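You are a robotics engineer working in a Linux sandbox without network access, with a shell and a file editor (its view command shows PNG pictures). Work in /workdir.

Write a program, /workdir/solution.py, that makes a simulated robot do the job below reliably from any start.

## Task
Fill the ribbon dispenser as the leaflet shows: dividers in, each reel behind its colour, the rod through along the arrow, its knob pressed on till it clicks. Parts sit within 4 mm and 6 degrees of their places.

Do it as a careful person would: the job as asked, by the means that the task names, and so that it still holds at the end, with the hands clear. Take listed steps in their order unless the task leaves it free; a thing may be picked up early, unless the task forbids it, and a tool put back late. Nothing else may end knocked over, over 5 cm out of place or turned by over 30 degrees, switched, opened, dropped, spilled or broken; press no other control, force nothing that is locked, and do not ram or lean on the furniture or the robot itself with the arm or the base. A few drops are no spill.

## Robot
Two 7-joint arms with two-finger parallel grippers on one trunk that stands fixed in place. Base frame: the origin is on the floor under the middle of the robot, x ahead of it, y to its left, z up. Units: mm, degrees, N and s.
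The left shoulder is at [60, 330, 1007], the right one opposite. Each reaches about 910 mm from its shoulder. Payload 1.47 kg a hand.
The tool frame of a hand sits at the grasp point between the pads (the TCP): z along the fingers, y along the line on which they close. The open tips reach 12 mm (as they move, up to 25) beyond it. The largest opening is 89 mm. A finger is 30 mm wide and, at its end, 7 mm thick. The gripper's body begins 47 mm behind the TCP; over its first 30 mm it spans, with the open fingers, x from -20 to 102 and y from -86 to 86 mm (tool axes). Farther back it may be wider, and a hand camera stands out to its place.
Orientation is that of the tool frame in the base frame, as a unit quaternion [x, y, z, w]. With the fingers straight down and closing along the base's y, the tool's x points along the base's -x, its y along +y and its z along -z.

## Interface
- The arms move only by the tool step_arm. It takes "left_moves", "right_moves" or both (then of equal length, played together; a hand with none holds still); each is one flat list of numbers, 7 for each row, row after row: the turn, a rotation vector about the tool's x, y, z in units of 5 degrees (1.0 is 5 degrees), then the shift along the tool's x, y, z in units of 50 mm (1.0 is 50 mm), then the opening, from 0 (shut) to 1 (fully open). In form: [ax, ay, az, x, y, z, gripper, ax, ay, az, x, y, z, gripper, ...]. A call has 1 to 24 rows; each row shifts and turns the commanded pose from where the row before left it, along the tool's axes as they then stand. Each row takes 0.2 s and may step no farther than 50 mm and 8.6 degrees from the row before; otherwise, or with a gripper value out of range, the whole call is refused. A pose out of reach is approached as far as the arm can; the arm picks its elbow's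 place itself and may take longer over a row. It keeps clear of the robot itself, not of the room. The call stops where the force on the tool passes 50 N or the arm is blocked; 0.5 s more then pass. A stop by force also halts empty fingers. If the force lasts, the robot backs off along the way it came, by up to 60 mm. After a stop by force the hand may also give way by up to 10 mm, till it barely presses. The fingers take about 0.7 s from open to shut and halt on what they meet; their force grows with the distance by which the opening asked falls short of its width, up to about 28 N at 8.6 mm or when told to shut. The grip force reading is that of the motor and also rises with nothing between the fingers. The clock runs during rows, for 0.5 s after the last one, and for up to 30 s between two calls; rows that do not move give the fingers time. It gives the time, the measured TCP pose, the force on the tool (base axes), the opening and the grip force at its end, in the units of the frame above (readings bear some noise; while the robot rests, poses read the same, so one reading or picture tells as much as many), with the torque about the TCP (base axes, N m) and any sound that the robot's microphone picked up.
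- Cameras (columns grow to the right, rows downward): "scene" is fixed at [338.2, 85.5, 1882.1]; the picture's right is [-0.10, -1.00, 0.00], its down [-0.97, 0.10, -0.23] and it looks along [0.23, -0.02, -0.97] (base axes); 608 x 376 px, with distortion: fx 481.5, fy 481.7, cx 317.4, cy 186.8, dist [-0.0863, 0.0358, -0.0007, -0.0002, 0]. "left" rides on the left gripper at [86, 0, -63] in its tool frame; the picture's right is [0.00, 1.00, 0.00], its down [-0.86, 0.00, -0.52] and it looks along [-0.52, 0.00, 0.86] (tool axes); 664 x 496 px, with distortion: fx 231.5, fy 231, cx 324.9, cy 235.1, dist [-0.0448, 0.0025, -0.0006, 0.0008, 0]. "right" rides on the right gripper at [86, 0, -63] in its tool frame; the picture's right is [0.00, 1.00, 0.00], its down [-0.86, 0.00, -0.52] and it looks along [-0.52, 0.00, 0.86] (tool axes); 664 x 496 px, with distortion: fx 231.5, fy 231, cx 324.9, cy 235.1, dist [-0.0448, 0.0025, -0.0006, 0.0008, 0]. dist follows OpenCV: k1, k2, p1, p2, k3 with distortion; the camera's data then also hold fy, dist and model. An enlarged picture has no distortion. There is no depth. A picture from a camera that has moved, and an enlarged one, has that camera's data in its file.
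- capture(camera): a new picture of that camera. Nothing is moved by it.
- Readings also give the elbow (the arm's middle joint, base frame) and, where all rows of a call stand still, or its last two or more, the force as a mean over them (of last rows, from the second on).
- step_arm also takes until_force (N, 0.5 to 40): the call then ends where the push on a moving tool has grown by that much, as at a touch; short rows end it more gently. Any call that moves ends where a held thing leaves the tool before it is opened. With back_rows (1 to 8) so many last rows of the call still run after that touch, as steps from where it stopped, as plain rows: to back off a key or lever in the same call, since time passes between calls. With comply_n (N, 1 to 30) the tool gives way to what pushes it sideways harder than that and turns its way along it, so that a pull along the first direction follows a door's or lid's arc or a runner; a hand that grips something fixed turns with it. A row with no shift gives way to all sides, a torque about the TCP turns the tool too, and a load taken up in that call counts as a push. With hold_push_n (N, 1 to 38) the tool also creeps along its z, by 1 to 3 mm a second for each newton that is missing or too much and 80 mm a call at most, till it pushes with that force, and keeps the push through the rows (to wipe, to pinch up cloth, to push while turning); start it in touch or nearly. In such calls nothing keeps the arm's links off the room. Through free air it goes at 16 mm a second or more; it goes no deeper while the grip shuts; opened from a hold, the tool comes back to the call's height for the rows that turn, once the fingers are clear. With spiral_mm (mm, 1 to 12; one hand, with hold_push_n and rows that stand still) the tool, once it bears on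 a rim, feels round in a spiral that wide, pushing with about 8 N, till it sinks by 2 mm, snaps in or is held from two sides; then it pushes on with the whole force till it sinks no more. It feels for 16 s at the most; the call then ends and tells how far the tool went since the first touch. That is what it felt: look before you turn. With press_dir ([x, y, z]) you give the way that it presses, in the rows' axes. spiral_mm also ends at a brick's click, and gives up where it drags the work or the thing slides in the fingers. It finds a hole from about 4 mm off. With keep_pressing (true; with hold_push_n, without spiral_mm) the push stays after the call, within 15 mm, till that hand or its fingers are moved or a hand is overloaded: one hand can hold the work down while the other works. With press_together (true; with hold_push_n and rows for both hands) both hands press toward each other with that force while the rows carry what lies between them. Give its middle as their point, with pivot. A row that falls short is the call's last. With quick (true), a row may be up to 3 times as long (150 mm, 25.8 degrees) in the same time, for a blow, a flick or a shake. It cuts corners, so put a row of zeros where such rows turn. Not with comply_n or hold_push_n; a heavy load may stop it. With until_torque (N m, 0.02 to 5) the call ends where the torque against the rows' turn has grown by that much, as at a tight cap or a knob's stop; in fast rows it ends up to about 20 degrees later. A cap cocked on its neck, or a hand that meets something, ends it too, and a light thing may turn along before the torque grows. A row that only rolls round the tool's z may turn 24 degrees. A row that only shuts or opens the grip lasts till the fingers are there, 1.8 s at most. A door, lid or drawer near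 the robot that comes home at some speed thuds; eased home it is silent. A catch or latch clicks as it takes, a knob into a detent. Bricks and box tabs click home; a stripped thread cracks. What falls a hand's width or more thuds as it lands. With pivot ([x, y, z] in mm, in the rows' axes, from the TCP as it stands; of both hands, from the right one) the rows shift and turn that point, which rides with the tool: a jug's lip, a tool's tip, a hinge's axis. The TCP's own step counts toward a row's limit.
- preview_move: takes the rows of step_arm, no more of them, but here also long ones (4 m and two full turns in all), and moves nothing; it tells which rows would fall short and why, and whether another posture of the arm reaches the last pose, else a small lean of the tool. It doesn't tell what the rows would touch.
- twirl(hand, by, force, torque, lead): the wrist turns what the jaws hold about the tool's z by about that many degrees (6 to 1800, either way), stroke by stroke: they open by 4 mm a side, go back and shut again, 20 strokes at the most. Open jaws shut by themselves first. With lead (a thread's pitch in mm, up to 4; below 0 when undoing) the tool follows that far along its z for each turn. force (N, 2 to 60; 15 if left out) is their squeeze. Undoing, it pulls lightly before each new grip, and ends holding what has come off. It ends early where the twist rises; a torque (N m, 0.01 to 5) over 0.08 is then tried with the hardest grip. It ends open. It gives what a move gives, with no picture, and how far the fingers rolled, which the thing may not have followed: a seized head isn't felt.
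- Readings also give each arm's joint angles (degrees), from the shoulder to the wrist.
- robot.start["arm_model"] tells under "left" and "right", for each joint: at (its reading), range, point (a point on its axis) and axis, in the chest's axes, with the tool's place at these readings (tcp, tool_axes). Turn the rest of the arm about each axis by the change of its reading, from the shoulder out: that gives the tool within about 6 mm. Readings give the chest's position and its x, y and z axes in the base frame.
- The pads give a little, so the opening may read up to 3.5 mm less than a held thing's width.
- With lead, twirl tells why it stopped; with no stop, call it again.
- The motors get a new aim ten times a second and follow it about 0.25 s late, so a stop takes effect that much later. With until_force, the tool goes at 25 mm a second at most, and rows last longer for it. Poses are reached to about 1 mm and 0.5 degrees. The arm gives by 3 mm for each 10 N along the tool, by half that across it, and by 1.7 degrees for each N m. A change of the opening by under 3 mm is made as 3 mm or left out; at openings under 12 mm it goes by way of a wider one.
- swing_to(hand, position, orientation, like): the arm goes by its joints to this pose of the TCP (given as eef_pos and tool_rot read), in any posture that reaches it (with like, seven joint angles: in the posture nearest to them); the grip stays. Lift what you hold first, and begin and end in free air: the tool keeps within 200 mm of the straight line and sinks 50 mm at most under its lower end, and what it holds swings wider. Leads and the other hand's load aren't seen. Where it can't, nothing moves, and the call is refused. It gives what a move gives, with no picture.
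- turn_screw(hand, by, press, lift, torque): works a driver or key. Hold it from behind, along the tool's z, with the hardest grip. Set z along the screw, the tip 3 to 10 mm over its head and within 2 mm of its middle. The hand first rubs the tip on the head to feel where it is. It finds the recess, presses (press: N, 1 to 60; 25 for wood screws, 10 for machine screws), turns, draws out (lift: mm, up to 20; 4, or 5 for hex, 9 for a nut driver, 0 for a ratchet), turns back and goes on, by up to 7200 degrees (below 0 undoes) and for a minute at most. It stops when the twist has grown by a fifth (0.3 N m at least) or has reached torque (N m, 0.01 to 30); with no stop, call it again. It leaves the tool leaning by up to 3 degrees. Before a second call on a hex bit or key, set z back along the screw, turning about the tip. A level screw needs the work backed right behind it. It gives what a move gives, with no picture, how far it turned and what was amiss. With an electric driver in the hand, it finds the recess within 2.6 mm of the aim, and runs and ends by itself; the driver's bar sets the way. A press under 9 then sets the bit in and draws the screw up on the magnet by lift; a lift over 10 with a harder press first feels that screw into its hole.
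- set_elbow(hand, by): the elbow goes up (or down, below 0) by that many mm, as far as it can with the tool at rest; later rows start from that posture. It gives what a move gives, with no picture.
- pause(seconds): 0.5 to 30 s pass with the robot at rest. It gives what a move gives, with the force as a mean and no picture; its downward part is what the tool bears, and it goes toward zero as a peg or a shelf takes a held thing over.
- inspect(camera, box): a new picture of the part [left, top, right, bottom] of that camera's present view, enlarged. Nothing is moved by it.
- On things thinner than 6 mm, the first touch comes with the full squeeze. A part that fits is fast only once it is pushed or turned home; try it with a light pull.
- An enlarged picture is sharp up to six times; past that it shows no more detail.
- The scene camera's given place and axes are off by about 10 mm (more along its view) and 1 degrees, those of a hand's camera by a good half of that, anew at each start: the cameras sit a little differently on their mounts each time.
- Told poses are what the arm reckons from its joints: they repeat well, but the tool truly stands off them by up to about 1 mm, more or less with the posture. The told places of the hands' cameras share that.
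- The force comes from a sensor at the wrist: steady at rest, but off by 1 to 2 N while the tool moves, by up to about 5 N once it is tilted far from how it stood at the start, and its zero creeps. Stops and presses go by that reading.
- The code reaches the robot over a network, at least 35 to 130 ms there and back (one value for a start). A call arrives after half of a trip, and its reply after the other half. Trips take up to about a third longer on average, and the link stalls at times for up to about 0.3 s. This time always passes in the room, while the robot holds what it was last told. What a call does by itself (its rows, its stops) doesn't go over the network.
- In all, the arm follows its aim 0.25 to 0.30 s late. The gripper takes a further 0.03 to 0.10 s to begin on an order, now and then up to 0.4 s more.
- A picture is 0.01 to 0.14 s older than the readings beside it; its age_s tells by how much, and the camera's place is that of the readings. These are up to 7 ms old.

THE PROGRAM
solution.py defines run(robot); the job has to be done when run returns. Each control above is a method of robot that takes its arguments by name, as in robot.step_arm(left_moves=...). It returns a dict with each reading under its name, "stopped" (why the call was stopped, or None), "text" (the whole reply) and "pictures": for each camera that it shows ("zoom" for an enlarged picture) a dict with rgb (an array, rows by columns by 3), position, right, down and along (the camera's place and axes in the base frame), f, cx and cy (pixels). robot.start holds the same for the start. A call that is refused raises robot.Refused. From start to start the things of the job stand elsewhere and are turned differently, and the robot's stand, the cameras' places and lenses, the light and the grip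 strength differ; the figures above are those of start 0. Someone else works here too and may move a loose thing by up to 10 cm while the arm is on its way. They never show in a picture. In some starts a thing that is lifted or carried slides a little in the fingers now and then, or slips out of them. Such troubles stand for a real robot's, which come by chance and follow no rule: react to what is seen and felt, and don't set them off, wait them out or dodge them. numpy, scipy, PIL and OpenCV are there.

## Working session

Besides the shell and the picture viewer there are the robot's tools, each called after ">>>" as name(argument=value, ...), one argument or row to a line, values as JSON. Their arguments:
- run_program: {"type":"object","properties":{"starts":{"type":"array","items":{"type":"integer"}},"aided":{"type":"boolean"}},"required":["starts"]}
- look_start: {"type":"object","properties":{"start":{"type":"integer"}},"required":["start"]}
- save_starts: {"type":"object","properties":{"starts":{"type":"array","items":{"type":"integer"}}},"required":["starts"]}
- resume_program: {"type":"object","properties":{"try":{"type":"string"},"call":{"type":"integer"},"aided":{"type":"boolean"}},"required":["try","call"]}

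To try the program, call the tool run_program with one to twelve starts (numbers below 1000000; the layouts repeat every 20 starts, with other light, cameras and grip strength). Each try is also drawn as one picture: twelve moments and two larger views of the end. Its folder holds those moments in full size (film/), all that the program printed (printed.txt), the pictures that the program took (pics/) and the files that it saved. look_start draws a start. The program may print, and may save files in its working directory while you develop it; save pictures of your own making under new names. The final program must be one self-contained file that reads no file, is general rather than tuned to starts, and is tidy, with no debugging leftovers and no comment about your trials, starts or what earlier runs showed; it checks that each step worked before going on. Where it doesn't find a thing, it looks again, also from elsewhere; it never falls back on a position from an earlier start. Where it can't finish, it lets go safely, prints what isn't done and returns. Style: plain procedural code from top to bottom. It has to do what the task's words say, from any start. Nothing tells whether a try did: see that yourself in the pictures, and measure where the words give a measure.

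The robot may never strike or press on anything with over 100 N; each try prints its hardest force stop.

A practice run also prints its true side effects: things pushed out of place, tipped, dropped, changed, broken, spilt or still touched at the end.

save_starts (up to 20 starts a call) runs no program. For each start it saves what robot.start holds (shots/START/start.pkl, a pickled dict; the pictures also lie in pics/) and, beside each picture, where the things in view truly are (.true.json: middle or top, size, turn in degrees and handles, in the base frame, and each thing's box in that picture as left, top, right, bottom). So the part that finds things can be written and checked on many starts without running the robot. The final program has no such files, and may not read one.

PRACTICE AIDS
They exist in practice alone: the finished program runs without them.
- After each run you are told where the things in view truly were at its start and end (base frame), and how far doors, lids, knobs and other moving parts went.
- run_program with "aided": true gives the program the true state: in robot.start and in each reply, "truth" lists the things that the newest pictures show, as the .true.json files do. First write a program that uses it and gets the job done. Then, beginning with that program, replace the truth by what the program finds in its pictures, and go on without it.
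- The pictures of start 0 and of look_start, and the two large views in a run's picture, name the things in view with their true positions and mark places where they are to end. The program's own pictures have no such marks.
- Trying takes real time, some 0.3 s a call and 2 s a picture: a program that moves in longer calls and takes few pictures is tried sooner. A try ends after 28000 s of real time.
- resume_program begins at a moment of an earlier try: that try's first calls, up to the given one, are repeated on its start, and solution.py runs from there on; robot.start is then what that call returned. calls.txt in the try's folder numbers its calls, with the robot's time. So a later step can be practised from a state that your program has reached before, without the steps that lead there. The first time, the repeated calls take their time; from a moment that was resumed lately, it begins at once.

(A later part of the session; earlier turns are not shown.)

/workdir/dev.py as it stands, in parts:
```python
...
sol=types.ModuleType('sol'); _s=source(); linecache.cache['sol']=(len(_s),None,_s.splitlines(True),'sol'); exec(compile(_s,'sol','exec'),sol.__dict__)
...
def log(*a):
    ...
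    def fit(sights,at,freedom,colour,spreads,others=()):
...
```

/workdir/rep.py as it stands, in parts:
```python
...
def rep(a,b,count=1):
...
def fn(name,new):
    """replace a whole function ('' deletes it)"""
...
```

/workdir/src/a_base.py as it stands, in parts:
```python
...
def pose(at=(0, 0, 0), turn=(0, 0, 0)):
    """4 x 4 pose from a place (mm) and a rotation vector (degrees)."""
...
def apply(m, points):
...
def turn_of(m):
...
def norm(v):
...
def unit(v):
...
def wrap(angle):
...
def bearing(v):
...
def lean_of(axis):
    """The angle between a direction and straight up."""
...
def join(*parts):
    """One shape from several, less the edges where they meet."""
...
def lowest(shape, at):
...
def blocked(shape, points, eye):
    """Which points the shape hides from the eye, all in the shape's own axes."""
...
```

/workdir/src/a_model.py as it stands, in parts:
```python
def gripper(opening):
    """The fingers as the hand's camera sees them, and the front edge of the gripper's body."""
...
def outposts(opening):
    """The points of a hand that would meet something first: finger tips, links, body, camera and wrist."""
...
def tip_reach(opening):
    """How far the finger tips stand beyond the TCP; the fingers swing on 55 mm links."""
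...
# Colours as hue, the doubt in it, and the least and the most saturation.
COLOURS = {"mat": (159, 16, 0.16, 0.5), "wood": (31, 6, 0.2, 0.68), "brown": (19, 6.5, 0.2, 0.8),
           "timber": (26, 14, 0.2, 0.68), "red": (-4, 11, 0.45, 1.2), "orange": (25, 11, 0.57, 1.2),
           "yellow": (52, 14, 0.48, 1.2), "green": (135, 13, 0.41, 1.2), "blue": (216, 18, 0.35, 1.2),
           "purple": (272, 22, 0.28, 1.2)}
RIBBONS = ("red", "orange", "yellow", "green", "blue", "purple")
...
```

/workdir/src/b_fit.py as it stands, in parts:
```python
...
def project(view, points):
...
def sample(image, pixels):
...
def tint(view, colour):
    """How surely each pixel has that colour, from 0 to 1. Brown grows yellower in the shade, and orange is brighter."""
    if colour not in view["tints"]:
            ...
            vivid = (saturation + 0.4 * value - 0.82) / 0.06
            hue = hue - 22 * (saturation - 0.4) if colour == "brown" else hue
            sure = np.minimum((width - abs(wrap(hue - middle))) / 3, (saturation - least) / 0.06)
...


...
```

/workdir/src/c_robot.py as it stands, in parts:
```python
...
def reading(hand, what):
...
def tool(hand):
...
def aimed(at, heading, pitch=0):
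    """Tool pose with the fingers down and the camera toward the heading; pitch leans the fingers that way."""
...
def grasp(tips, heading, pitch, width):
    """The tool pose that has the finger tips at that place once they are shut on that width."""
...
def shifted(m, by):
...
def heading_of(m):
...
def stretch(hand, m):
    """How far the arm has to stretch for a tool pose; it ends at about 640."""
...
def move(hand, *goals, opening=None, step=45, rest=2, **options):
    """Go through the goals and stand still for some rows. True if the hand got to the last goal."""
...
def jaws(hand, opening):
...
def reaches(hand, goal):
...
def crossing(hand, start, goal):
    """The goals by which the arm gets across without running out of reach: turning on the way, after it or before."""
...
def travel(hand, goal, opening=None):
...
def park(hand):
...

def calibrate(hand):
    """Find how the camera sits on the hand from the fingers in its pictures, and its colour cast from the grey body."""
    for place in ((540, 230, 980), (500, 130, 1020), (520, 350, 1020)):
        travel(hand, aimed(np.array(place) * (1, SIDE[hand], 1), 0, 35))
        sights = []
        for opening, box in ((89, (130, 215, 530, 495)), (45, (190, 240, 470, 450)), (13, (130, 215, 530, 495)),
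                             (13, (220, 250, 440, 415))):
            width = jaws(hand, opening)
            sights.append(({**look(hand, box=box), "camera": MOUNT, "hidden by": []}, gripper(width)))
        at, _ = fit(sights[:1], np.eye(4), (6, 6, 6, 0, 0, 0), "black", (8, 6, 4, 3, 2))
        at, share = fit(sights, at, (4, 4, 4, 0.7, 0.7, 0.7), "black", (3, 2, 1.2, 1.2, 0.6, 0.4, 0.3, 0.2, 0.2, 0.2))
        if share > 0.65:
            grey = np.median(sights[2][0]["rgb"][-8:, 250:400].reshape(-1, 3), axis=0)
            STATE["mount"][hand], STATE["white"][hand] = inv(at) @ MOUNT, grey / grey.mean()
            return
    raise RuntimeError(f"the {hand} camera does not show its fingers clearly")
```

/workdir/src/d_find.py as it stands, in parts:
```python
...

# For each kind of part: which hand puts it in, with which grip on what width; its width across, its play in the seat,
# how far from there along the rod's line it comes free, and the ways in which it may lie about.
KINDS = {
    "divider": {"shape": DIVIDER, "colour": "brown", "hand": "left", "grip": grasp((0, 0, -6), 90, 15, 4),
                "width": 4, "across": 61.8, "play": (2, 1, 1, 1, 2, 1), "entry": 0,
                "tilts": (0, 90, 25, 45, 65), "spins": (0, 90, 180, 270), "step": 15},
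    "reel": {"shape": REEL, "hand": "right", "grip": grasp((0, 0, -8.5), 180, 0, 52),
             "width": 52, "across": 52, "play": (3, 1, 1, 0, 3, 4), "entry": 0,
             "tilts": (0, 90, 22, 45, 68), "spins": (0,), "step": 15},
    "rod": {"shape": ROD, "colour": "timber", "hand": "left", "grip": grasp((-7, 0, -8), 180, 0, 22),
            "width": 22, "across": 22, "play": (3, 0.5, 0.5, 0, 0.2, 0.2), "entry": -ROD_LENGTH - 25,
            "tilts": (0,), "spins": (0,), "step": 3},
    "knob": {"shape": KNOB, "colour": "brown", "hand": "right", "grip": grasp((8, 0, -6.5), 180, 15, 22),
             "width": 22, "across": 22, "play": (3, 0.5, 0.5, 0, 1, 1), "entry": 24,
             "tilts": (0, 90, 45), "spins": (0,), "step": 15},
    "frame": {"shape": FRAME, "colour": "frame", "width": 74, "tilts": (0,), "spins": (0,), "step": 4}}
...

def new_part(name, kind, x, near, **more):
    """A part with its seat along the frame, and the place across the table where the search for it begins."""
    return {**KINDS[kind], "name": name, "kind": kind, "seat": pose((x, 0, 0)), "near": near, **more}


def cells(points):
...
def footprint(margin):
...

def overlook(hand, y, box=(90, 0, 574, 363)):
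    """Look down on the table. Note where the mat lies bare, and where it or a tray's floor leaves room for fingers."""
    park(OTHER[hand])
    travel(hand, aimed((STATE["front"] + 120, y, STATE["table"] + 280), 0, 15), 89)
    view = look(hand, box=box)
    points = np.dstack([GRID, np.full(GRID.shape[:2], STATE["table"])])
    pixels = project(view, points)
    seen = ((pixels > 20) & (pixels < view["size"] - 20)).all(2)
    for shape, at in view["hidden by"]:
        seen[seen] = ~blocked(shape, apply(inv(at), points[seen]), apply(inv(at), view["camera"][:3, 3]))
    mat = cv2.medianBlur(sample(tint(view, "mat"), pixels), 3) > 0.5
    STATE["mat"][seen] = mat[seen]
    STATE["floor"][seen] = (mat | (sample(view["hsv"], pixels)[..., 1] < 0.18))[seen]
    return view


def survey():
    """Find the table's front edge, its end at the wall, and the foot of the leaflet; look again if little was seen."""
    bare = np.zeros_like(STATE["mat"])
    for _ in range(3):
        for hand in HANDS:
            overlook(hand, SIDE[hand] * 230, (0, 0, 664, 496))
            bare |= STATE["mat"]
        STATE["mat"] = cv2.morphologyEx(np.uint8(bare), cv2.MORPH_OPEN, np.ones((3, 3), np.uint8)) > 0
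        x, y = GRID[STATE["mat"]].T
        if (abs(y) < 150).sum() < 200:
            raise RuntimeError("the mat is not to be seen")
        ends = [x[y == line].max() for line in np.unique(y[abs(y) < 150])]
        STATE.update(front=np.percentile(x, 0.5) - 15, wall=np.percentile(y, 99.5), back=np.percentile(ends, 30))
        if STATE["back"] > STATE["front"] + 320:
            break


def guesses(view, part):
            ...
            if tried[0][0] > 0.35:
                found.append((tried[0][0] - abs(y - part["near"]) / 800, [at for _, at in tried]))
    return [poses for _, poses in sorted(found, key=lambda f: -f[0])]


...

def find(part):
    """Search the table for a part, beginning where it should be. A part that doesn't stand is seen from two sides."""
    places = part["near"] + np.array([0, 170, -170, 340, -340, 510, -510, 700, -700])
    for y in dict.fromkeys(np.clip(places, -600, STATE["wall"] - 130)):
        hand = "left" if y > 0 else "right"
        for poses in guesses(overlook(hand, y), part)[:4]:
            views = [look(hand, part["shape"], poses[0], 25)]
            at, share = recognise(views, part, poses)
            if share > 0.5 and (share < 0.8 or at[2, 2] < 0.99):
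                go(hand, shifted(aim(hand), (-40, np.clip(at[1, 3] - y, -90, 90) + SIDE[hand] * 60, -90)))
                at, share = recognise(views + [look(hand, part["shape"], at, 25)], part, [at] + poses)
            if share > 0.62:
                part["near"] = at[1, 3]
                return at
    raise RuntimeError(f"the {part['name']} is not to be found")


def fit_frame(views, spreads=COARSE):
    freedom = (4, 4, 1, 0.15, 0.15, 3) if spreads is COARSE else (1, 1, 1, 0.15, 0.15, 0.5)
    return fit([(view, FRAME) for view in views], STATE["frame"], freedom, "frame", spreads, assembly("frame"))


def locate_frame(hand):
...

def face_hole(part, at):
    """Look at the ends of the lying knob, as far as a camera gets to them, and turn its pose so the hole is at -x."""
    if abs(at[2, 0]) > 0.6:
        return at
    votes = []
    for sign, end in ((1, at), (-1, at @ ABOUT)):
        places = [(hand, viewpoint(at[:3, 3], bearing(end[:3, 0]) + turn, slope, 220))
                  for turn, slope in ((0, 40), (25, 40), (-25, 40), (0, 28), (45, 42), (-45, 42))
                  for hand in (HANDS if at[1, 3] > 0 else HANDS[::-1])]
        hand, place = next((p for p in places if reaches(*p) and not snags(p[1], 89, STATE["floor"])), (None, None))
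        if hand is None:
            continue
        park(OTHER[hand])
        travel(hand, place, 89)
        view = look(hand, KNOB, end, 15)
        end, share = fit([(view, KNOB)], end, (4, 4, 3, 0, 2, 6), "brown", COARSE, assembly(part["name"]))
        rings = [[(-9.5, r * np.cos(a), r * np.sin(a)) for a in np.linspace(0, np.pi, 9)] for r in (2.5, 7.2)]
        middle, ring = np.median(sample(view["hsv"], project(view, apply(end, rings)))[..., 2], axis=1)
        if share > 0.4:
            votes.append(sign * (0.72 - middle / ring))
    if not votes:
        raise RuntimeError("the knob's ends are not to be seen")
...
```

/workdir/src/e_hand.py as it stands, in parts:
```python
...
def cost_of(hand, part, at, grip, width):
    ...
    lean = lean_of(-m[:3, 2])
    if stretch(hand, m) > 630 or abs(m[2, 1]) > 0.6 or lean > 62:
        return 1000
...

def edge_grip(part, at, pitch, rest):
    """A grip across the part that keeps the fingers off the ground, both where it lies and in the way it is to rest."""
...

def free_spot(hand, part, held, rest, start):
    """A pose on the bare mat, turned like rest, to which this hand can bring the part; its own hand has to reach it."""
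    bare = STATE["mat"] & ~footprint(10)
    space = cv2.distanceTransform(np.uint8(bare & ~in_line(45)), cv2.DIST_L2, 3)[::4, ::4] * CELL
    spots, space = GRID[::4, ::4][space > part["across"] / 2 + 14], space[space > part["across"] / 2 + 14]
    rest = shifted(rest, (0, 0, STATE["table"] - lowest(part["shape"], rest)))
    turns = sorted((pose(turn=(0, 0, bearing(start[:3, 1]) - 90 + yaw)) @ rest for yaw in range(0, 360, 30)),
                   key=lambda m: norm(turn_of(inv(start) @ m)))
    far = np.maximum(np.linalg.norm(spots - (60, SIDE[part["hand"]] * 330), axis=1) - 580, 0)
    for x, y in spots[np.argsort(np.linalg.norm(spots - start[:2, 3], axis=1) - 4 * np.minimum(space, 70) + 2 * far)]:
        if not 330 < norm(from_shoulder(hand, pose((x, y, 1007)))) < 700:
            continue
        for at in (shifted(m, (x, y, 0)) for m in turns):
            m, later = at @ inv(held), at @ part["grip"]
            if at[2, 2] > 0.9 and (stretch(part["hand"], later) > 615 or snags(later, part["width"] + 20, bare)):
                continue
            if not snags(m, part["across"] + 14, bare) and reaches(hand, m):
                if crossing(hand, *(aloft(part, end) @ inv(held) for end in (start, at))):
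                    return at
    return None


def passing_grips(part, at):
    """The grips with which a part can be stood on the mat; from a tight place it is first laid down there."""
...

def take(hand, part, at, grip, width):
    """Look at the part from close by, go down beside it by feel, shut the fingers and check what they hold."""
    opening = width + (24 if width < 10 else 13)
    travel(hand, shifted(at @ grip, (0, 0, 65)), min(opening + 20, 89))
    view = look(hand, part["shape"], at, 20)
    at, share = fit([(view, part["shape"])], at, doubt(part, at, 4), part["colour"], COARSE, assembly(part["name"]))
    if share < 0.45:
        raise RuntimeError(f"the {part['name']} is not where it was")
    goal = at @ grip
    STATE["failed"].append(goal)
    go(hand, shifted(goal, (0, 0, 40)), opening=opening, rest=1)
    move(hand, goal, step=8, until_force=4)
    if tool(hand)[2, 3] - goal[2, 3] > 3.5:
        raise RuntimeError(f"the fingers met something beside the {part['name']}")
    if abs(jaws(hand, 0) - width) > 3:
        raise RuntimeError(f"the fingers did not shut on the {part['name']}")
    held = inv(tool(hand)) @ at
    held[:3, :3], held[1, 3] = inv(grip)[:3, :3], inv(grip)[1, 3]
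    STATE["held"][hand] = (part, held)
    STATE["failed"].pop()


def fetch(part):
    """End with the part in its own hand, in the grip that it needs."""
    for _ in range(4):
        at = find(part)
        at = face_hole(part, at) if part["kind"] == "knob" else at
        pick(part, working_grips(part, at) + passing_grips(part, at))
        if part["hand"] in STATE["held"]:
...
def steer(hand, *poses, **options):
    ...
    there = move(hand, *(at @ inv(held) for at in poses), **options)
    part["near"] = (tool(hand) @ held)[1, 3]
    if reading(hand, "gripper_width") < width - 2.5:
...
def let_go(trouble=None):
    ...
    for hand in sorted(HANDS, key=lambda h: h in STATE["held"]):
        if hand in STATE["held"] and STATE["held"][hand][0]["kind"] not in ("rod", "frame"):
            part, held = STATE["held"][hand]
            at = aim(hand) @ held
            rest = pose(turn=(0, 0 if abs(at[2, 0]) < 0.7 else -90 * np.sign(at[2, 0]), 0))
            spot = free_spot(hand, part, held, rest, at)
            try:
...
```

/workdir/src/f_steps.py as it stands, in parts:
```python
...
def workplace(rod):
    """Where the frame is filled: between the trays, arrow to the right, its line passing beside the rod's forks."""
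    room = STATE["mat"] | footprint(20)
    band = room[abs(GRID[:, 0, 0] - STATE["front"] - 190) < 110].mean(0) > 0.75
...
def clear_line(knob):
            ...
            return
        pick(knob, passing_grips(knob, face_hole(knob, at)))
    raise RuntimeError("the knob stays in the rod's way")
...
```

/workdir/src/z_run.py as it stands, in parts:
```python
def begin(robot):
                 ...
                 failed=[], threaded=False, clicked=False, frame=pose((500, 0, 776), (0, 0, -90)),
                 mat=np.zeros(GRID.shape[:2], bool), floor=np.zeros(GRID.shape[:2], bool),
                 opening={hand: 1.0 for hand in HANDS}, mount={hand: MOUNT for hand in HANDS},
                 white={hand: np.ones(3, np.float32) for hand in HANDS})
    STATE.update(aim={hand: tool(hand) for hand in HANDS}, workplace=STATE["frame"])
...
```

```bash
cd /workdir; python - <<'E'
from rep import *
rep('''COLOURS = {"mat": (159, 16, 0.16, 0.5), "wood": (31, 6, 0.2, 0.68), "brown": (19, 6.5, 0.2, 0.8),
           "timber": (26, 14, 0.2, 0.68), "red": (-4, 11, 0.45, 1.2), "orange": (25, 11, 0.57, 1.2),
           "yellow": (52, 14, 0.48, 1.2), "green": (135, 13, 0.41, 1.2), "blue": (216, 18, 0.35, 1.2),
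           "purple": (272, 22, 0.28, 1.2)}''','''COLOURS = {"mat": (157, 14, 0.15, 0.5), "wood": (36, 8.5, 0.2, 0.68), "brown": (20.5, 7, 0.18, 0.8),
           "timber": (29, 15, 0.18, 0.68), "red": (-3, 11, 0.42, 1.2), "orange": (25, 10, 0.57, 1.2),
           "yellow": (52, 13, 0.48, 1.2), "green": (131, 12, 0.33, 1.2), "blue": (219, 16, 0.32, 1.2),
           "purple": (270, 20, 0.26, 1.2)}
MAT = np.float32([0.69, 1, 0.871])''')
rep('''            hue = hue - 22 * (saturation - 0.4) if colour == "brown" else hue''','''            hue = hue - 20 * np.maximum(0.4 - value, 0) if colour == "brown" else hue''')
rep('''    """How surely each pixel has that colour, from 0 to 1. Brown grows yellower in the shade, and orange is brighter."""''','''    """How surely each pixel has that colour, from 0 to 1. Brown is yellower in the shade; orange is more vivid."""''')
fn('calibrate','''
def calibrate(hand):
    """Find how the camera sits on the hand from the fingers in its pictures, and its colour cast from the green mat."""
    for place in ((540, 230, 980), (500, 130, 1020), (520, 350, 1020)):
        travel(hand, aimed(np.array(place) * (1, SIDE[hand], 1), 0, 35))
        view = look(hand)
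        hue, saturation, _ = cv2.split(view["hsv"])
        green = view["rgb"][(abs(hue - 150) < 45) & (abs(saturation - 0.32) < 0.18)]
        if len(green) < 5000:
            continue
        cast = np.median(green, axis=0) / MAT
        STATE["white"][hand] *= cast / cast.mean()
        sights = []
        for opening, box in ((89, (130, 215, 530, 495)), (45, (190, 240, 470, 450)), (13, (220, 250, 440, 415))):
            width = jaws(hand, opening)
            sights.append(({**look(hand, box=box), "camera": MOUNT, "hidden by": []}, gripper(width)))
        at, _ = fit(sights[:1], np.eye(4), (6, 6, 6, 0, 0, 0), "black", (8, 6, 4, 3, 2))
        at, share = fit(sights, at, (4, 4, 4, 0.7, 0.7, 0.7), "black", (3, 2, 1.2, 1.2, 0.6, 0.4, 0.3, 0.2, 0.2, 0.2))
        if share > 0.65:
            STATE["mount"][hand] = inv(at) @ MOUNT
            return
    raise RuntimeError(f"the {hand} camera does not show its fingers and the mat clearly")
''')
rep('''        for opening, box in ((89, (130, 215, 530, 495)), (45, (190, 240, 470, 450)), (13, (220, 250, 440, 415))):''','''        for opening, box in ((89, (130, 215, 530, 495)), (45, (190, 240, 470, 450)), (13, (130, 215, 530, 495)),
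                             (13, (220, 250, 440, 415))):''')
E
python - <<'E'
import pickle,numpy as np,cv2,glob
o=[]
for f in sorted(glob.glob('shots/*/start.pkl')):
    st=pickle.load(open(f,'rb'))
    for h in('left','right'):
        r=st['pictures'][h]['rgb'].astype(np.float32); H=cv2.cvtColor(cv2.GaussianBlur(r,(0,0),1.2)/255,cv2.COLOR_RGB2HSV)
        m=(abs(H[...,0]-150)<45)&(abs(H[...,1]-.32)<.18)
        if m.sum()>3000: o.append(np.median(H[m],0))
o=np.array(o); print(len(o),o.min(0),o.max(0))
E
cat > t19.py <<'E'
# label reading offline with mat balance
from tcol import *
import re,types
S=sol.STATE
for run in sorted(glob.glob('runs/01[45]_*')):
    L=open(run+'/log.txt').read(); out=[]
    for blk in re.findall(r'>> read_label.*?(?=<< read_label|>> let_go)',L,re.S)[:2]:
        for m in re.finditer(r'locate_frame FRAME pics \[(\d+)\] q(\S+) \[(\S+) (\S+) (\S+)\|(\S+) (\S+) (\S+)\]',blk):
            v=view(run,int(m[1])); x=[float(a) for a in m.groups()[2:]]; F=pose(x[:3],(0,0,x[5]))
            F,q=fit([(v,FRAME)],F,(4,4,1,.15,.15,3),'frame',COARSE)
            spots = np.array([(x, -37, z) for x in (-8, -4, 0, 4, 8) for z in (-22.5, -20.5)])
            pixels = project(v, apply(F, spots + np.outer(BAYS, (1, 0, 0))[:, None]))
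            hue, sat, _ = np.median(sample(v["hsv"], pixels), axis=1).T
            misses = abs(wrap(hue[:, None] - [COLOURS[c][0] for c in RIBBONS])); order = linear_sum_assignment(misses ** 2)[1]
            spots = np.array([(x, -37, z) for z in np.arange(-35, -27, 0.5) for x in (37, 38, 39, 40, 41)])
            ends = sample(v["hsv"], project(v, apply(F, [spots * (k, 1, 1) for k in (1, -1)])))[..., 2]
            ink = 1 - ends.mean(1) / np.percentile(ends, 90, axis=1)
            mm=misses[range(6),order].max()
            out.append('q%s>%.2f '%(m[2],q)+('%s m%d s%.2f ink%s'%(''.join(RIBBONS[i][0] for i in order),mm,sat.min(),ink) if mm<60 else 'blank'))
    print(run[5:],*out[:3],sep=' | ')
E
python t19.py | sed 's/0\././g'
```

```text
40 [118.11787      0.21971373   0.5140929 ] [153.69312      0.35190237   0.81330734]
014_start0 | q.94>.93 blank | q.97>.96 blank | q.85>.86 byrgpo m8 s.52 ink[.39 .16]
014_start10 | q.88>.93 blank | q.90>.94 blank | q.73>.80 byrgpo m6 s.51 ink[.39 .16]
014_start12 | q.90>.91 blank | q.93>.93 blank | q.58>.65 byrgpo m5 s.51 ink[.38 .11]
014_start14 | q.60>.65 byrgpo m8 s.47 ink[.38 .14]
014_start2 | q.69>.73 byrgpo m12 s.47 ink[.39 .16]
014_start3 | q.84>.86 blank | q.93>.97 blank | q.85>.85 byrgpo m6 s.51 ink[.43 .17]
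014_start4 | q.66>.69 byrgpo m8 s.47 ink[.35 .14]
014_start7 | q.78>.78 byrgpo m8 s.49 ink[.38 .18]
015_start0 | q.95>.93 blank | q.98>.98 blank | q.88>.93 blank
015_start11
015_start13 | q.74>.74 byrgpo m5 s.51 ink[.4  .16]
015_start14 | q.61>.67 byrgpo m9 s.47 ink[.39 .15]
015_start15 | q.23>.68 byrgpo m6 s.49 ink[.4  .14] | q.22>.68 byrgpo m7 s.49 ink[.4  .16]
015_start2 | q.69>.73 blank | q.73>.73 byrgpo m26 s.46 ink[.38 .11] | q.91>.99 blank
015_start4 | q.69>.69 byrgpo m8 s.48 ink[.34 .12]
015_start5 | q.73>.75 byrgpo m6 s.48 ink[.39 .17]
015_start6
015_start7 | q.77>.78 byrgpo m7 s.49 ink[.36 .14]
015_start8 | q.75>.78 byrgpo m7 s.48 ink[.42 .2 ]
015_start9
```

```bash
cd /workdir; cat > t20.py <<'E'
from tcol import *
import re
ims=[]
for run,n in(('runs/015_start2',52),('runs/015_start2',55),('runs/015_start15',81),('runs/015_start8',None),('runs/015_start13',None)):
    L=open(run+'/log.txt').read()
    m=[m for m in re.finditer(r'locate_frame FRAME pics \[(\d+)\] q(\S+) \[(\S+) (\S+) (\S+)\|(\S+) (\S+) (\S+)\]',L) if n in(None,int(m[1]))][0]
    v=view(run,int(m[1])); x=[float(a) for a in m.groups()[2:]]; F=pose(x[:3],(0,0,x[5]))
    F,q=fit([(v,FRAME)],F,(4,4,1,.15,.15,3),'frame',COARSE)
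    X,Z=np.meshgrid(np.arange(-125,125,.25),np.arange(-8,-40,-.25))
    a=np.clip(sample(v['rgb'],project(v,apply(F,np.dstack([X,0*X-37,Z])))),0,255).astype(np.uint8)[...,::-1].copy()
    for z in(-20.5,-22.5,-27,-35): a[int((-8-z)*4),::6]=(255,0,255)
    ims.append(a)
cv2.imwrite('my/a.png',np.vstack(ims))
E
python t20.py
```

```text
(no output)
```

View /workdir/my/a.png

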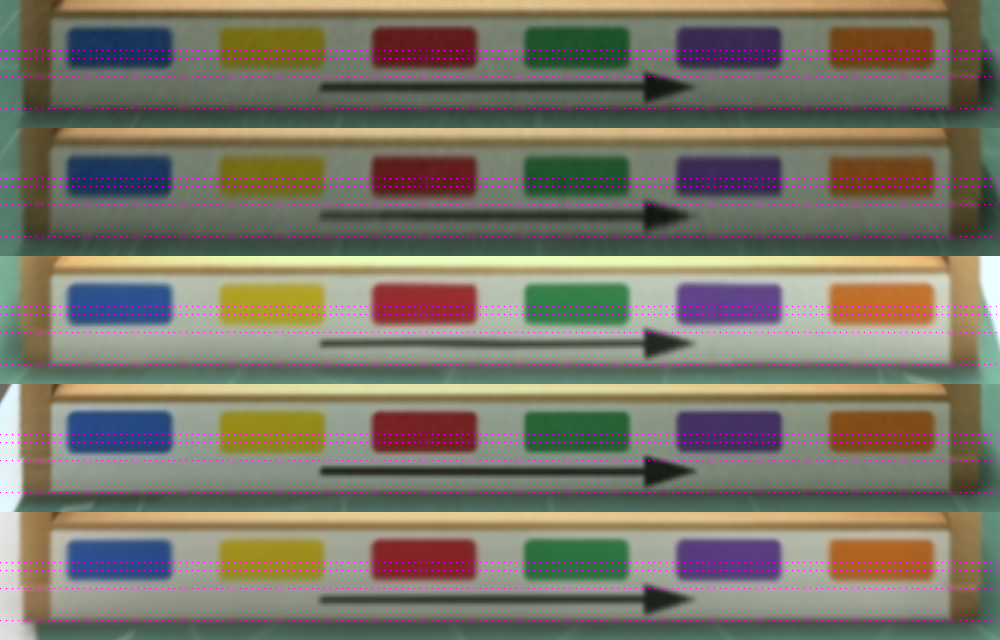

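```bash
cd /workdir; python - <<'E'
from rep import *
rep('(abs(hue - 150) < 45)','(abs(hue - 145) < 50)')
fn('read_label','''
def vantages(target, ways, distance):
    """Each hand and tool pose from which the target can be seen in one of these ways: heading, slope and upward."""
    places = [viewpoint(target, heading, slope, distance, upward) for heading, slope, upward in ways]
    hands = [next((hand for hand in (HANDS if m[1, 3] > 0 else HANDS[::-1]) if reaches(hand, m)), None) for m in places]
    return [(hand, m) for hand, m in zip(hands, places) if hand and not snags(m, 89, STATE["floor"])]


def read_label():
    """Read the frame's -y side. Gives the colours along its x and which way the arrow points, or None."""
    heading = bearing(STATE["frame"][:3, 1])
    ways = ((heading, 45, 15), (heading + 180, -46, 33), (heading + 180, -36, 30), (heading, 35, 15))
    for hand, place in vantages(apply(STATE["frame"], (0, -37, -20)), ways, 230)[:2]:
        park(OTHER[hand])
        travel(hand, place, 89)
        view = locate_frame(hand)
        spots = np.array([(x, -37, z) for x in (-8, -4, 0, 4, 8) for z in (-22, -20, -18)])
        pixels = project(view, apply(STATE["frame"], spots + np.outer(BAYS, (1, 0, 0))[:, None]))
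        rgb = np.median(sample(view["rgb"], pixels), axis=1)
        hue, saturation, _ = cv2.cvtColor(rgb[None], cv2.COLOR_RGB2HSV)[0].T
        misses = abs(wrap(hue[:, None] - [COLOURS[colour][0] for colour in RIBBONS]))
        order = linear_sum_assignment(misses ** 2)[1]
        if misses[range(6), order].max() > 20 or saturation.min() < 0.25:
            continue
        spots = np.array([(x, -37, z) for z in np.arange(-35, -26, 0.5) for x in (37, 38, 39, 40, 41)])
        ends = sample(view["hsv"], project(view, apply(STATE["frame"], [spots * (k, 1, 1) for k in (1, -1)])))[..., 2]
        ink = 1 - ends.mean(1) / np.percentile(ends, 90, axis=1)
        if abs(ink[0] - ink[1]) > 0.06:
            return [RIBBONS[i] for i in order], np.sign(ink[0] - ink[1])
    return None
''')
fn('face_hole','''
def face_hole(part, at):
    """Look at the ends of the lying knob, as far as a camera gets to them, and turn its pose so the hole is at -x."""
    if abs(at[2, 0]) > 0.6:
        return at
    votes = []
    for sign, end in ((1, at), (-1, at @ ABOUT)):
        ways = [(bearing(end[:3, 0]) + turn, slope, upward) for turn, slope, upward in
                ((0, 40, 5), (180, -38, 30), (25, 40, 5), (-25, 40, 5), (0, 28, 5), (135, -40, 30), (225, -40, 30))]
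        for hand, place in vantages(at[:3, 3], ways, 220)[:1]:
            park(OTHER[hand])
            travel(hand, place, 89)
            view = look(hand, KNOB, end, 15)
            end, share = fit([(view, KNOB)], end, (4, 4, 3, 0, 2, 6), "brown", COARSE, assembly(part["name"]))
            rings = [[(-9.5, r * np.cos(a), r * np.sin(a)) for a in np.linspace(0, np.pi, 9)] for r in (2.5, 7.2)]
            middle, ring = np.median(sample(view["hsv"], project(view, apply(end, rings)))[..., 2], axis=1)
            votes += [sign * (0.72 - middle / ring)] * (share > 0.4)
    if not votes:
        raise RuntimeError("the knob's ends are not to be seen")
    return at if sum(votes) > 0 else at @ ABOUT
''')
fn('find','''
def find(part):
    """Search the table for a part, beginning where it should be, and see it from two sides."""
    places = part["near"][1] + np.array([0, 170, -170, 340, -340, 510, -510, 700, -700])
    for y in dict.fromkeys(np.clip(places, -600, STATE["wall"] - 130)):
        hand = "left" if y > 0 else "right"
        for poses in guesses(overlook(hand, y), part)[:4]:
            views = [look(hand, part["shape"], poses[0], 25)]
            at, share = recognise(views, part, poses)
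            if share < 0.45:
                continue
            seen_from = views[0]["camera"][1, 3] - at[1, 3]
            aside = at[1, 3] + 95 * (-np.sign(seen_from) if abs(seen_from) > 40 else SIDE[hand])
            aside = aside if aside < STATE["wall"] - 110 else at[1, 3] - 95
            move(hand, aimed((STATE["front"] + 100, aside, STATE["table"] + 190), 0, 15))
            at, share = recognise(views + [look(hand, part["shape"], at, 25)], part, [at] + poses)
            if share > 0.62:
                part["near"] = at[:2, 3]
                return at
            overlook(hand, y)
    raise RuntimeError(f"the {part['name']} is not to be found")
''')
rep('''found.append((tried[0][0] - abs(y - part["near"]) / 800, [at for _, at in tried]))''','''found.append((tried[0][0] - norm(part["near"] - (x, y)) / 600, [at for _, at in tried]))''')
rep('''    """A part with its seat along the frame, and the place across the table where the search for it begins."""
    return {**KINDS[kind], "name": name, "kind": kind, "seat": pose((x, 0, 0)), "near": near, **more}''','''    """A part with its seat along the frame, and the place across the table where the search for it begins."""
    near = np.array([STATE["front"] + 170, y])
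    return {**KINDS[kind], "name": name, "kind": kind, "seat": pose((x, 0, 0)), "near": near, **more}''')
rep('def new_part(name, kind, x, near, **more)','def new_part(name, kind, x, y, **more)')
rep('''part["near"] = (tool(hand) @ held)[1, 3]''','''part["near"] = (tool(hand) @ held)[:2, 3]''')
fn('edge_grip','')
fn('passing_grips','''
def off_ground(part, at, grip, width, clear):
    """The grip, raised as far as it takes for the finger tips to be that much above the part's lowest point."""
    tips = apply(at @ grip, [(x, y * width / 2, tip_reach(width)) for x in (-14, 14) for y in (-1, 1)])
    return inv(at) @ shifted(at @ grip, (0, 0, max(0, lowest(part["shape"], at) + clear - tips[:, 2].min())))


def passing_grips(part, at):
    """The grips with which a part can be stood on the mat, or else be laid there in a handier way."""
    grips = [(15, m, part["grip"], part["width"], pose()) for m in spun(part, at) if m[2, 2] > 0.8 and part["rests"]]
    for m, (middle, width, depth), flip in product(spun(part, at), part["pinches"], (pose(), ABOUT)):
        for pitch in range(0, 360, 15) if abs((m @ middle)[2, 1]) < 0.7 else ():
            grip = middle @ flip @ grasp((0, 0, 0), 0, pitch, width) @ pose((0, 0, depth))
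            for rest in (pose(turn=turn) for turn in part["rests"]):
                if max(lean_of(-(end @ grip)[:3, 2]) for end in (m, rest)) < 66 and abs((rest @ grip)[2, 1]) < 0.1:
                    clear = off_ground(part, rest, off_ground(part, m, grip, width, -0.4), width, 1)
                    grips.append((25 + 25 * (rest[2, 2] < 0.9), m, clear, width, rest))
    return [(cost + 3 * (hand != part["hand"]), hand, *way) for cost, *way in grips for hand in HANDS]
''')
rep('''# For each kind of part: which hand puts it in, with which grip on what width; its width across, its play in the seat,
# how far from there along the rod's line it comes free, and the ways in which it may lie about.''','''# For each kind of part: which hand puts it in, with which grip on what width; its width across, its play in the seat
# and how far from there along the rod's line it comes free; the ways in which it may lie about; how else it can be
# pinched (the middle, closing along y, the width and how far the tips go past it), and be put on the mat.''')
rep('''                "tilts": (0, 90, 25, 45, 65), "spins": (0, 90, 180, 270), "step": 15},''','''                "tilts": (0, 90, 25, 45, 65), "spins": (0, 90, 180, 270), "step": 15,
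                "pinches": ((pose((0, 0, -6)), 61.8, 3), (pose((0, 0, -3), (0, 0, 90)), 4, 0),
                            (pose((0, 0, -3), (90, 0, 0)), 46, 3)),
                "rests": ((0, 0, 0), (0, 90, 0), (0, -90, 0), (90, 0, 0), (-90, 0, 0))},''')
rep('''             "tilts": (0, 90, 22, 45, 68), "spins": (0,), "step": 15},''','''             "tilts": (0, 90, 22, 45, 68), "spins": (0,), "step": 15,
             "pinches": ((pose(), 52, 11), (pose(turn=(0, 0, 90)), 20, 3)),
             "rests": ((0, 0, 0), (0, 90, 0), (0, -90, 0))},''')
rep('''            "tilts": (0,), "spins": (0,), "step": 3},''','''            "tilts": (0,), "spins": (0,), "step": 3, "pinches": (), "rests": ()},''')
rep('''             "tilts": (0, 90, 45), "spins": (0,), "step": 15},''','''             "tilts": (0, 90, 45), "spins": (0,), "step": 15,
             "pinches": ((pose(), 22, 5),), "rests": ((0, 0, 0), (0, 90, 0), (0, -90, 0))},''')
rep('grasp((8, 0, -6.5), 180, 15, 22)','grasp((8, 0, -5.3), 180, 15, 22)')
rep('abs(m[2, 1]) > 0.6 or lean > 62','abs(m[2, 1]) > 0.7 or lean > 66')
fn('take','''
def take(hand, part, at, grip, width):
    """Look at the part from close by, go down beside it by feel, shut the fingers and check what they hold.
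    Where they shut on a little more than its width, they have its cradle too, and take it higher up."""
    opening, closing = width + (24 if width < 10 else 13), (at @ grip)[:3, 1]
    up = unit((0, 0, 1) - closing * closing[2])
    travel(hand, shifted(at @ grip, 65 * up), min(opening + 20, 89))
    view = look(hand, part["shape"], at, 20)
    at, share = fit([(view, part["shape"])], at, doubt(part, at, 4), part["colour"], COARSE, assembly(part["name"]))
    if share < 0.45:
        raise RuntimeError(f"the {part['name']} is not where it was")
    goal = at @ grip
    STATE["failed"].append(goal)
    go(hand, shifted(goal, 40 * up), opening=opening, rest=1)
    move(hand, goal, step=8, until_force=4)
    if tool(hand)[2, 3] - goal[2, 3] > 3.5:
        raise RuntimeError(f"the fingers met something beside the {part['name']}")
    if 0.5 < jaws(hand, 0) - width < 3.5:
        jaws(hand, opening)
        move(hand, shifted(aim(hand), 2 * up))
        jaws(hand, 0)
    if not -2.5 < reading(hand, "gripper_width") - width < 1.2:
        raise RuntimeError(f"the fingers did not shut on the {part['name']}")
    held = inv(tool(hand)) @ at
    held[:3, :3], held[1, 3] = inv(grip)[:3, :3], inv(grip)[1, 3]
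    STATE["held"][hand] = (part, held)
    STATE["failed"].pop()
''')
rep('''            rest = pose(turn=(0, 0 if abs(at[2, 0]) < 0.7 else -90 * np.sign(at[2, 0]), 0))
''','''            rest = max((pose(turn=turn) for turn in part["rests"]), key=lambda m: m[2] @ at[2] * 1)
''')
rep('''key=lambda m: m[2] @ at[2] * 1)''','''key=lambda m: m[2, :3] @ at[2, :3])''')
rep('''STATE["held"][hand][0]["kind"] not in ("rod", "frame"):''','''STATE["held"][hand][0].get("rests"):''')
rep('''    turns = sorted((pose(turn=(0, 0, bearing(start[:3, 1]) - 90 + yaw)) @ rest for yaw in range(0, 360, 30)),
                   key=lambda m: norm(turn_of(inv(start) @ m)))''','''    first = heading_of(start @ inv(held)) - heading_of(rest @ inv(held))
    turns = [pose(turn=(0, 0, first + yaw)) @ rest for yaw in sorted(range(-180, 180, 30), key=abs)]''')
E
python lint.py; cat > t21.py <<'E'
# offline: which grip is chosen for parts lying about
from treach import *
import time,sys
def scene(s):
    T=setup(s); rod=T['ribbon rod']['centre']; reels=[t['centre'] for n,t in T.items() if 'satin' in n]
    ry=max(r[1] for r in reels) if reels else rod[1]-520
    a,b=rod[1]-145,ry+55
    X,Y=GRID[...,0],GRID[...,1]
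    S.update(front=rod[0]-154,back=rod[0]+200,wall=rod[1]+360)
    S['mat']=(X>rod[0]-140)&(X<rod[0]+200)&(Y<rod[1]+360)&(Y>b-260)&~((X>rod[0]-80)&(X<rod[0]+160)&((Y>a)&(Y<a+290)|(Y<b)))
    S['frame']=pose((rod[0],(a+b)/2,776),(0,0,-90)); F=S['workplace']=S['frame']=sol.workplace(pose(rod))
    S['floor']=(X>rod[0]-140)&~sol.footprint(0)
    return rod,F
got=[]
sol.park=lambda h:0; sol.take=lambda h,p,m,g,w:got.append((h,m,g,w)); sol.put_down=lambda h,sp:got.append(sp)
def chain(k,at):
    out=[]
    for i in range(4):
        got.clear()
        try: sol.pick(k,sol.working_grips(k,at)+sol.passing_grips(k,at))
        except RuntimeError: return out+['NONE']
        h,m,g,w=got[0]; s='%s%d/%d'%(h[0],w,lean_of(-(m@g)[:3,2]))
        if len(got)==1: return out+['ok']
        at=got[1]; out.append(s+'>%d'%lean_of(-(at@g)[:3,2])+'UFS'[int(np.argmax(abs(at[2,[2,0,1]])))])
    return out+['LOOP']
if __name__=='__main__':
  for s in (5,2,7,14):
    rod,F=scene(s); t=time.time(); print('layout',s)
    for kind in('divider','reel','knob'):
        k=sol.new_part(kind,kind,0,0); row=[]
        for turn in {'divider':((0,90,0),(0,-90,0),(90,0,0),(180,0,0),(0,35,0),(0,60,0)),'reel':((0,90,0),(0,30,0),(0,60,0)),'knob':((0,90,0),)}[kind]:
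            for where in((F[0,3]+20,F[1,3]+30,10),(rod[0]+60,rod[1] if kind!='reel' else F[1,3]-280,5)):
                m=pose(turn=(0,0,-80))@pose(turn=turn); at=shifted(m,(*where[:2],740+where[2]-lowest(k['shape'],m)))
                if where[2]==10: at[0,3]=F[0,3]
                row.append(','.join(chain(k,at)))
        print(' ',kind,' | '.join(row))
    print('  %.0fs'%(time.time()-t))
E
python t21.py
```

```text
1355 lines
layout 5
  divider r61/30>59U,ok | l61/30>59U,ok | l61/30>59U,ok | l61/30>59U,ok | l4/30>59U,ok | l4/30>59U,ok | l4/29>60S,l4/30>59U,ok | l4/29>60S,l4/0>0S,l4/0>0S,l4/0>0S,LOOP | ok | ok | l61/0>59U,ok | l61/0>59U,ok
  reel r52/30>59U,ok | r52/30>59U,ok | ok | ok | r52/0>59U,ok | r52/0>59U,ok
  knob r22/0>0F,r22/30>59U,ok | r22/30>59U,ok
  28s
layout 2
  divider l61/30>59U,ok | l61/30>59U,ok | l61/30>59U,ok | l61/30>59U,ok | l4/30>59U,ok | l4/44>45U,ok | l4/29>60S,l4/30>59U,ok | l61/29>60F,l61/30>59U,ok | ok | ok | l61/0>59U,ok | l61/0>59U,ok
  reel r52/0>0F,r52/30>59U,ok | r52/30>59U,ok | r52/0>29U,ok | ok | r52/0>59U,ok | r52/0>59U,ok
  knob r22/0>0F,r22/30>59U,ok | r22/30>59U,ok
  33s
layout 7
  divider l61/0>0F,l61/30>59U,ok | l61/0>0F,l61/30>59U,ok | l61/30>59U,ok | l61/30>59U,ok | l4/30>59U,ok | l4/30>59U,ok | l4/29>60S,l4/30>60U,ok | l4/29>60S,l4/0>0S,l4/0>0S,l4/0>0S,LOOP | l61/5>29U,ok | ok | l61/0>59U,ok | l61/0>59U,ok
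  reel r52/30>59U,ok | r52/30>59U,ok | ok | ok | r52/0>59U,ok | r52/0>59U,ok
  knob r22/0>0F,r22/30>59U,r22/0>0U,r22/0>0U,LOOP | r22/30>59U,r22/0>0U,r22/0>0U,r22/0>0U,LOOP
  22s
layout 14
  divider l61/30>59U,ok | l61/30>59U,ok | l61/30>59U,ok | l61/30>59U,ok | l4/30>59U,ok | l4/30>59U,ok | l4/29>60S,l4/0>0S,l4/0>0S,l4/0>0S,LOOP | l4/29>60S,l4/0>0S,l4/0>0S,l4/0>0S,LOOP | ok | ok | l61/0>59U,ok | l61/0>59U,ok
  reel r52/0>0F,r52/0>0F,r52/0>0F,r52/0>0F,LOOP | NONE | ok | ok | r52/14>44U,ok | r52/14>44U,ok
  knob r22/0>0F,r22/30>59U,ok | l22/30>59U,ok
  25s
```

```bash
cd /workdir; python - <<'E'
from rep import *
fn('overlook','''
def overlook(hand, y, box=(90, 0, 574, 363)):
    """Look down on the table. Note by the colours how high things stand: mat, tray floor, rims and racks, or parts."""
    park(OTHER[hand])
    travel(hand, aimed((STATE["front"] + 120, y, STATE["table"] + 280), 0, 15), 89)
    view = look(hand, box=box)
    points = np.dstack([GRID, np.full(GRID.shape[:2], STATE["table"])])
    pixels = project(view, points)
    seen = ((pixels > 20) & (pixels < view["size"] - 20)).all(2)
    for shape, at in view["hidden by"]:
        seen[seen] = ~blocked(shape, apply(inv(at), points[seen]), apply(inv(at), view["camera"][:3, 3]))
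    tall = sum(tint(view, colour) for colour in ("brown", *RIBBONS)) > 0.5
    heights = np.select([tint(view, "mat") > 0.5, view["hsv"][..., 1] < 0.18, tall], np.float32([0, 3, 62]), 29)
    STATE["heights"][seen] = cv2.medianBlur(sample(heights.astype(np.float32), pixels), 3)[seen]
    return view
''')
fn('survey','''
def survey():
    """Find the table's front edge, its end at the wall, and the foot of the leaflet; look again if little was seen."""
    mat = np.zeros(GRID.shape[:2], bool)
    for _ in range(3):
        for hand in HANDS:
            overlook(hand, SIDE[hand] * 230, (0, 0, 664, 496))
            mat |= cv2.morphologyEx(np.uint8(STATE["heights"] < 1), cv2.MORPH_OPEN, np.ones((3, 3), np.uint8)) > 0
        STATE["heights"] = np.where(mat, 0, np.maximum(STATE["heights"], 3))
        x, y = GRID[mat].T
        if (abs(y) < 150).sum() < 200:
            raise RuntimeError("the mat is not to be seen")
        ends = [x[y == line].max() for line in np.unique(y[abs(y) < 150])]
        STATE.update(front=np.percentile(x, 0.5) - 15, wall=np.percentile(y, 99.5), back=np.percentile(ends, 30))
        if STATE["back"] > STATE["front"] + 320:
            break
''')
rep('''not snags(m, 89, STATE["floor"])]''','''not snags(m, 89, STATE["heights"])]''')
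rep('''room = STATE["mat"] | footprint(20)''','''room = (STATE["heights"] < 1) | footprint(20)''')
rep('''                 mat=np.zeros(GRID.shape[:2], bool), floor=np.zeros(GRID.shape[:2], bool),
                 opening''','''                 heights=np.full(GRID.shape[:2], 62.0), opening''')
rep('''opening={hand: 1.0 for hand in HANDS}, mount={hand: MOUNT for hand in HANDS},
                 white=''','''opening={hand: 1.0 for hand in HANDS},
                 mount={hand: MOUNT for hand in HANDS}, white=''')
fn('snags','''
def snags(m, opening, heights):
    """How many points of the hand would be among things of these heights; the table, leaflet and wall count most."""
    points = apply(m, outposts(opening))
    x, y, z = (points - (0, 0, STATE["table"])).T
    fixed = (z < -2) | (y > STATE["wall"]) | (x > STATE["back"] + 10 + z / 4)
    return 100 * fixed.sum() + ((z < heights[cells(points)] - 2) & (x > STATE["front"] + 20)).sum()
''')
fn('cost_of','''
def cost_of(hand, m, width, heights):
    """How awkward a tool pose is for taking something: what the hand may meet, its lean, and earlier failures."""
    lean = lean_of(-m[:3, 2])
    if max(stretch(hand, m), stretch(hand, shifted(m, (0, 0, 70)))) > 630 or abs(m[2, 1]) > 0.7 or lean > 66:
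        return 1000
    points = apply(inv(STATE["frame"]) @ m, outposts(width + 14))
    in_frame = sum(((points @ planes[:, :3].T + planes[:, 3]).max(1) < 1).any() for planes in FRAME["planes"])
    failed = sum(norm((m - old)[:3, 3]) < 15 and norm(turn_of(inv(old) @ m)) < 25 for old in STATE["failed"])
    return snags(m, width + 14, heights) * (1 + 2 * (lean > 25)) + lean ** 2 / 150 + 30 * in_frame + 20 * failed
''')
fn('free_spot','''
def free_spot(hand, part, held, rest, start):
    """A pose on the bare mat, turned like rest, to which this hand can bring the part; its own hand has to reach it."""
    heights = np.where(footprint(8), 66, cv2.dilate(STATE["heights"], np.ones((3, 3), np.uint8)) * 1.1)
    space = cv2.distanceTransform(np.uint8((heights < 1) & ~in_line(30)), cv2.DIST_L2, 3)[::4, ::4] * CELL
    spots, space = GRID[::4, ::4][space > part["across"] / 2 + 12], space[space > part["across"] / 2 + 12]
    rest = shifted(rest, (0, 0, STATE["table"] - lowest(part["shape"], rest)))
    first = heading_of(start @ inv(held)) - heading_of(rest @ inv(held))
    turns = [pose(turn=(0, 0, first + yaw)) @ rest for yaw in sorted(range(-180, 180, 30), key=abs)]
    far = np.maximum(np.linalg.norm(spots - (60, SIDE[part["hand"]] * 330), axis=1) - 560, 0)
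    order = np.argsort(np.linalg.norm(spots - start[:2, 3], axis=1) - 4 * np.minimum(space, 70) + 2 * far)
    for (x, y), turn in product(spots[order[:250]], turns):
        at = shifted(turn, (x, y, 0))
        m, later = at @ inv(held), at @ part["grip"]
        if at[2, 2] > 0.9 and (stretch(part["hand"], shifted(later, (0, 0, 70))) > 620 or snags(later, 70, heights)):
            continue
        if stretch(hand, m) < 625 and not snags(m, part["across"] + 14, heights) and reaches(hand, m):
            if crossing(hand, *(aloft(part, end) @ inv(held) for end in (start, at))):
                return at
    return None
''')
rep('''                if max(lean_of(-(end @ grip)[:3, 2]) for end in (m, rest)) < 66 and abs((rest @ grip)[2, 1]) < 0.1:
                    clear = off_ground(part, rest, off_ground(part, m, grip, width, -0.4), width, 1)
                    grips.append((25 + 25 * (rest[2, 2] < 0.9), m, clear, width, rest))''','''                lean = lean_of(-(rest @ grip)[:3, 2])
                if max(lean, lean_of(-(m @ grip)[:3, 2])) < 66 and abs((rest @ grip)[2, 1]) < 0.1:
                    cost = 20 + lean ** 2 / 300 + (rest[2, 2] < 0.9) * (35 + 40 * on_mat)
                    grips.append((cost, m, off_ground(part, rest, off_ground(part, m, grip, width, -0.4), width, 1),
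                                  width, rest))''')
rep('''    for m, (middle, width, depth), flip in product(''','''    on_mat = lowest(part["shape"], at) < STATE["table"] + 3 and not footprint(25)[cells(at[:3, 3])]
    for m, (middle, width, depth), flip in product(''')
fn('pick','''
def pick(part, at, grips):
    """Take the part by the best of these grips, and set it on the mat unless that is its working grip."""
    heights = np.where(np.linalg.norm(GRID - at[:2, 3], axis=2) < part["across"] / 2 + 4, 0, STATE["heights"])
    grips = sorted(((cost + cost_of(hand, m @ grip, width, heights), hand, m, grip, width, rest)
                    for cost, hand, m, grip, width, rest in grips), key=lambda g: g[0])
    no_room = []
    for cost, hand, m, grip, width, rest in grips:
        way = None if rest is None else (hand, width, *(rest @ grip)[2, :3].round(1))
        if cost > 180 or way in no_room or not reaches(hand, m @ grip):
            continue
        spot = None if rest is None else free_spot(hand, part, inv(grip), rest, m)
        if rest is None or spot is not None:
            park(OTHER[hand])
            take(hand, part, m, grip, width)
            return None if spot is None else put_down(hand, spot)
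        no_room.append(way)
    raise RuntimeError(f"the {part['name']} lies where no hand can take it")
''')
rep('''pick(part, working_grips(part, at) + passing_grips(part, at))''','''pick(part, at, working_grips(part, at) + passing_grips(part, at))''')
rep('''        pick(knob, passing_grips(knob, face_hole(knob, at)))''','''        pick(knob, at, passing_grips(knob, face_hole(knob, at)))''')
E
python lint.py
python - <<'E'
s=open('/workdir/t21.py').read()
s=s.replace("S['mat']=(","mat=(").replace("    S['frame']=pose(","    S['heights']=np.where(mat,0,3.)\n    S['frame']=pose(").replace("    S['floor']=(X>rod[0]-140)&~sol.footprint(0)\n","    S['heights'][sol.footprint(0)]=29; S['heights'][~mat&(cv2.dilate(np.uint8(mat),np.ones((5,5),np.uint8))>0)&(Y>a-10)]=29\n").replace("sol.pick(k,sol","sol.pick(k,at,sol")
open('/workdir/t21.py','w').write(s)
E
python t21.py
```

```text
1356 lines
layout 5
  divider l46/0>0F,l61/30>59U,ok | l61/30>59U,ok | l46/0>0F,l61/30>59U,ok | l61/30>59U,ok | l4/30>59U,ok | l4/30>59U,ok | l4/29>60S,l4/30>59U,ok | l4/29>60S,l4/0>0S,l4/0>0S,l4/0>0S,LOOP | ok | ok | l61/0>30F,l61/30>59U,ok | l61/14>44U,ok
  reel r52/0>0F,r52/30>59U,ok | r52/30>59U,ok | r52/0>29U,ok | ok | r52/0>30F,r52/30>59U,ok | r52/14>44U,ok
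  knob r22/0>0F,r22/30>60U,ok | r22/30>59U,ok
  7s
layout 2
  divider l46/0>0F,l61/30>59U,ok | l61/30>59U,ok | l46/0>0F,l61/30>59U,ok | l61/30>59U,ok | l4/30>59U,ok | l4/44>45U,ok | l4/29>60S,l4/30>59U,ok | l61/29>60F,l61/30>59U,ok | ok | ok | l61/0>30F,l61/30>59U,ok | l61/14>44U,ok
  reel r52/0>0F,r52/30>59U,ok | r52/30>59U,ok | r52/0>29U,ok | ok | r52/0>30F,r52/30>59U,ok | r52/14>44U,ok
  knob r22/0>0F,r22/30>59U,ok | r22/30>59U,ok
  8s
layout 7
  divider l46/0>0F,l61/30>59U,ok | l61/0>0F,l61/30>59U,ok | l46/0>0F,l61/0>0F,l61/0>0F,l61/0>0F,LOOP | l61/30>59U,ok | l4/30>59U,ok | l4/30>59U,ok | l4/29>60S,l4/14>14S,l4/14>14S,l4/14>14S,LOOP | l4/29>60S,l4/0>0S,l4/0>0S,l4/0>0S,LOOP | l61/5>29U,ok | ok | l61/0>30F,l61/30>59U,ok | l61/14>44U,ok
  reel r52/0>0F,r52/30>59U,ok | r52/30>59U,ok | r52/0>29U,ok | ok | r52/0>30F,r52/30>59U,ok | r52/14>44U,ok
  knob r22/0>0F,r22/30>59U,ok | r22/30>59U,ok
  9s
layout 14
  divider l46/0>0F,l61/0>0F,l61/0>0F,l61/0>0F,LOOP | l61/30>59U,ok | l46/0>0F,l61/30>59U,ok | l61/30>59U,ok | l4/30>59U,ok | l4/30>59U,ok | l4/29>60S,l4/0>0S,l4/0>0S,l4/0>0S,LOOP | l4/29>60S,l4/30>59U,ok | ok | ok | l61/0>30F,l61/30>59U,ok | l61/14>44U,ok
  reel r52/0>0F,r52/30>59U,ok | r52/30>59U,ok | r52/0>29U,ok | ok | r52/0>30F,r52/30>59U,ok | r52/14>44U,ok
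  knob r22/0>0F,r22/59>30U,ok | l22/59>30U,ok
  8s
```

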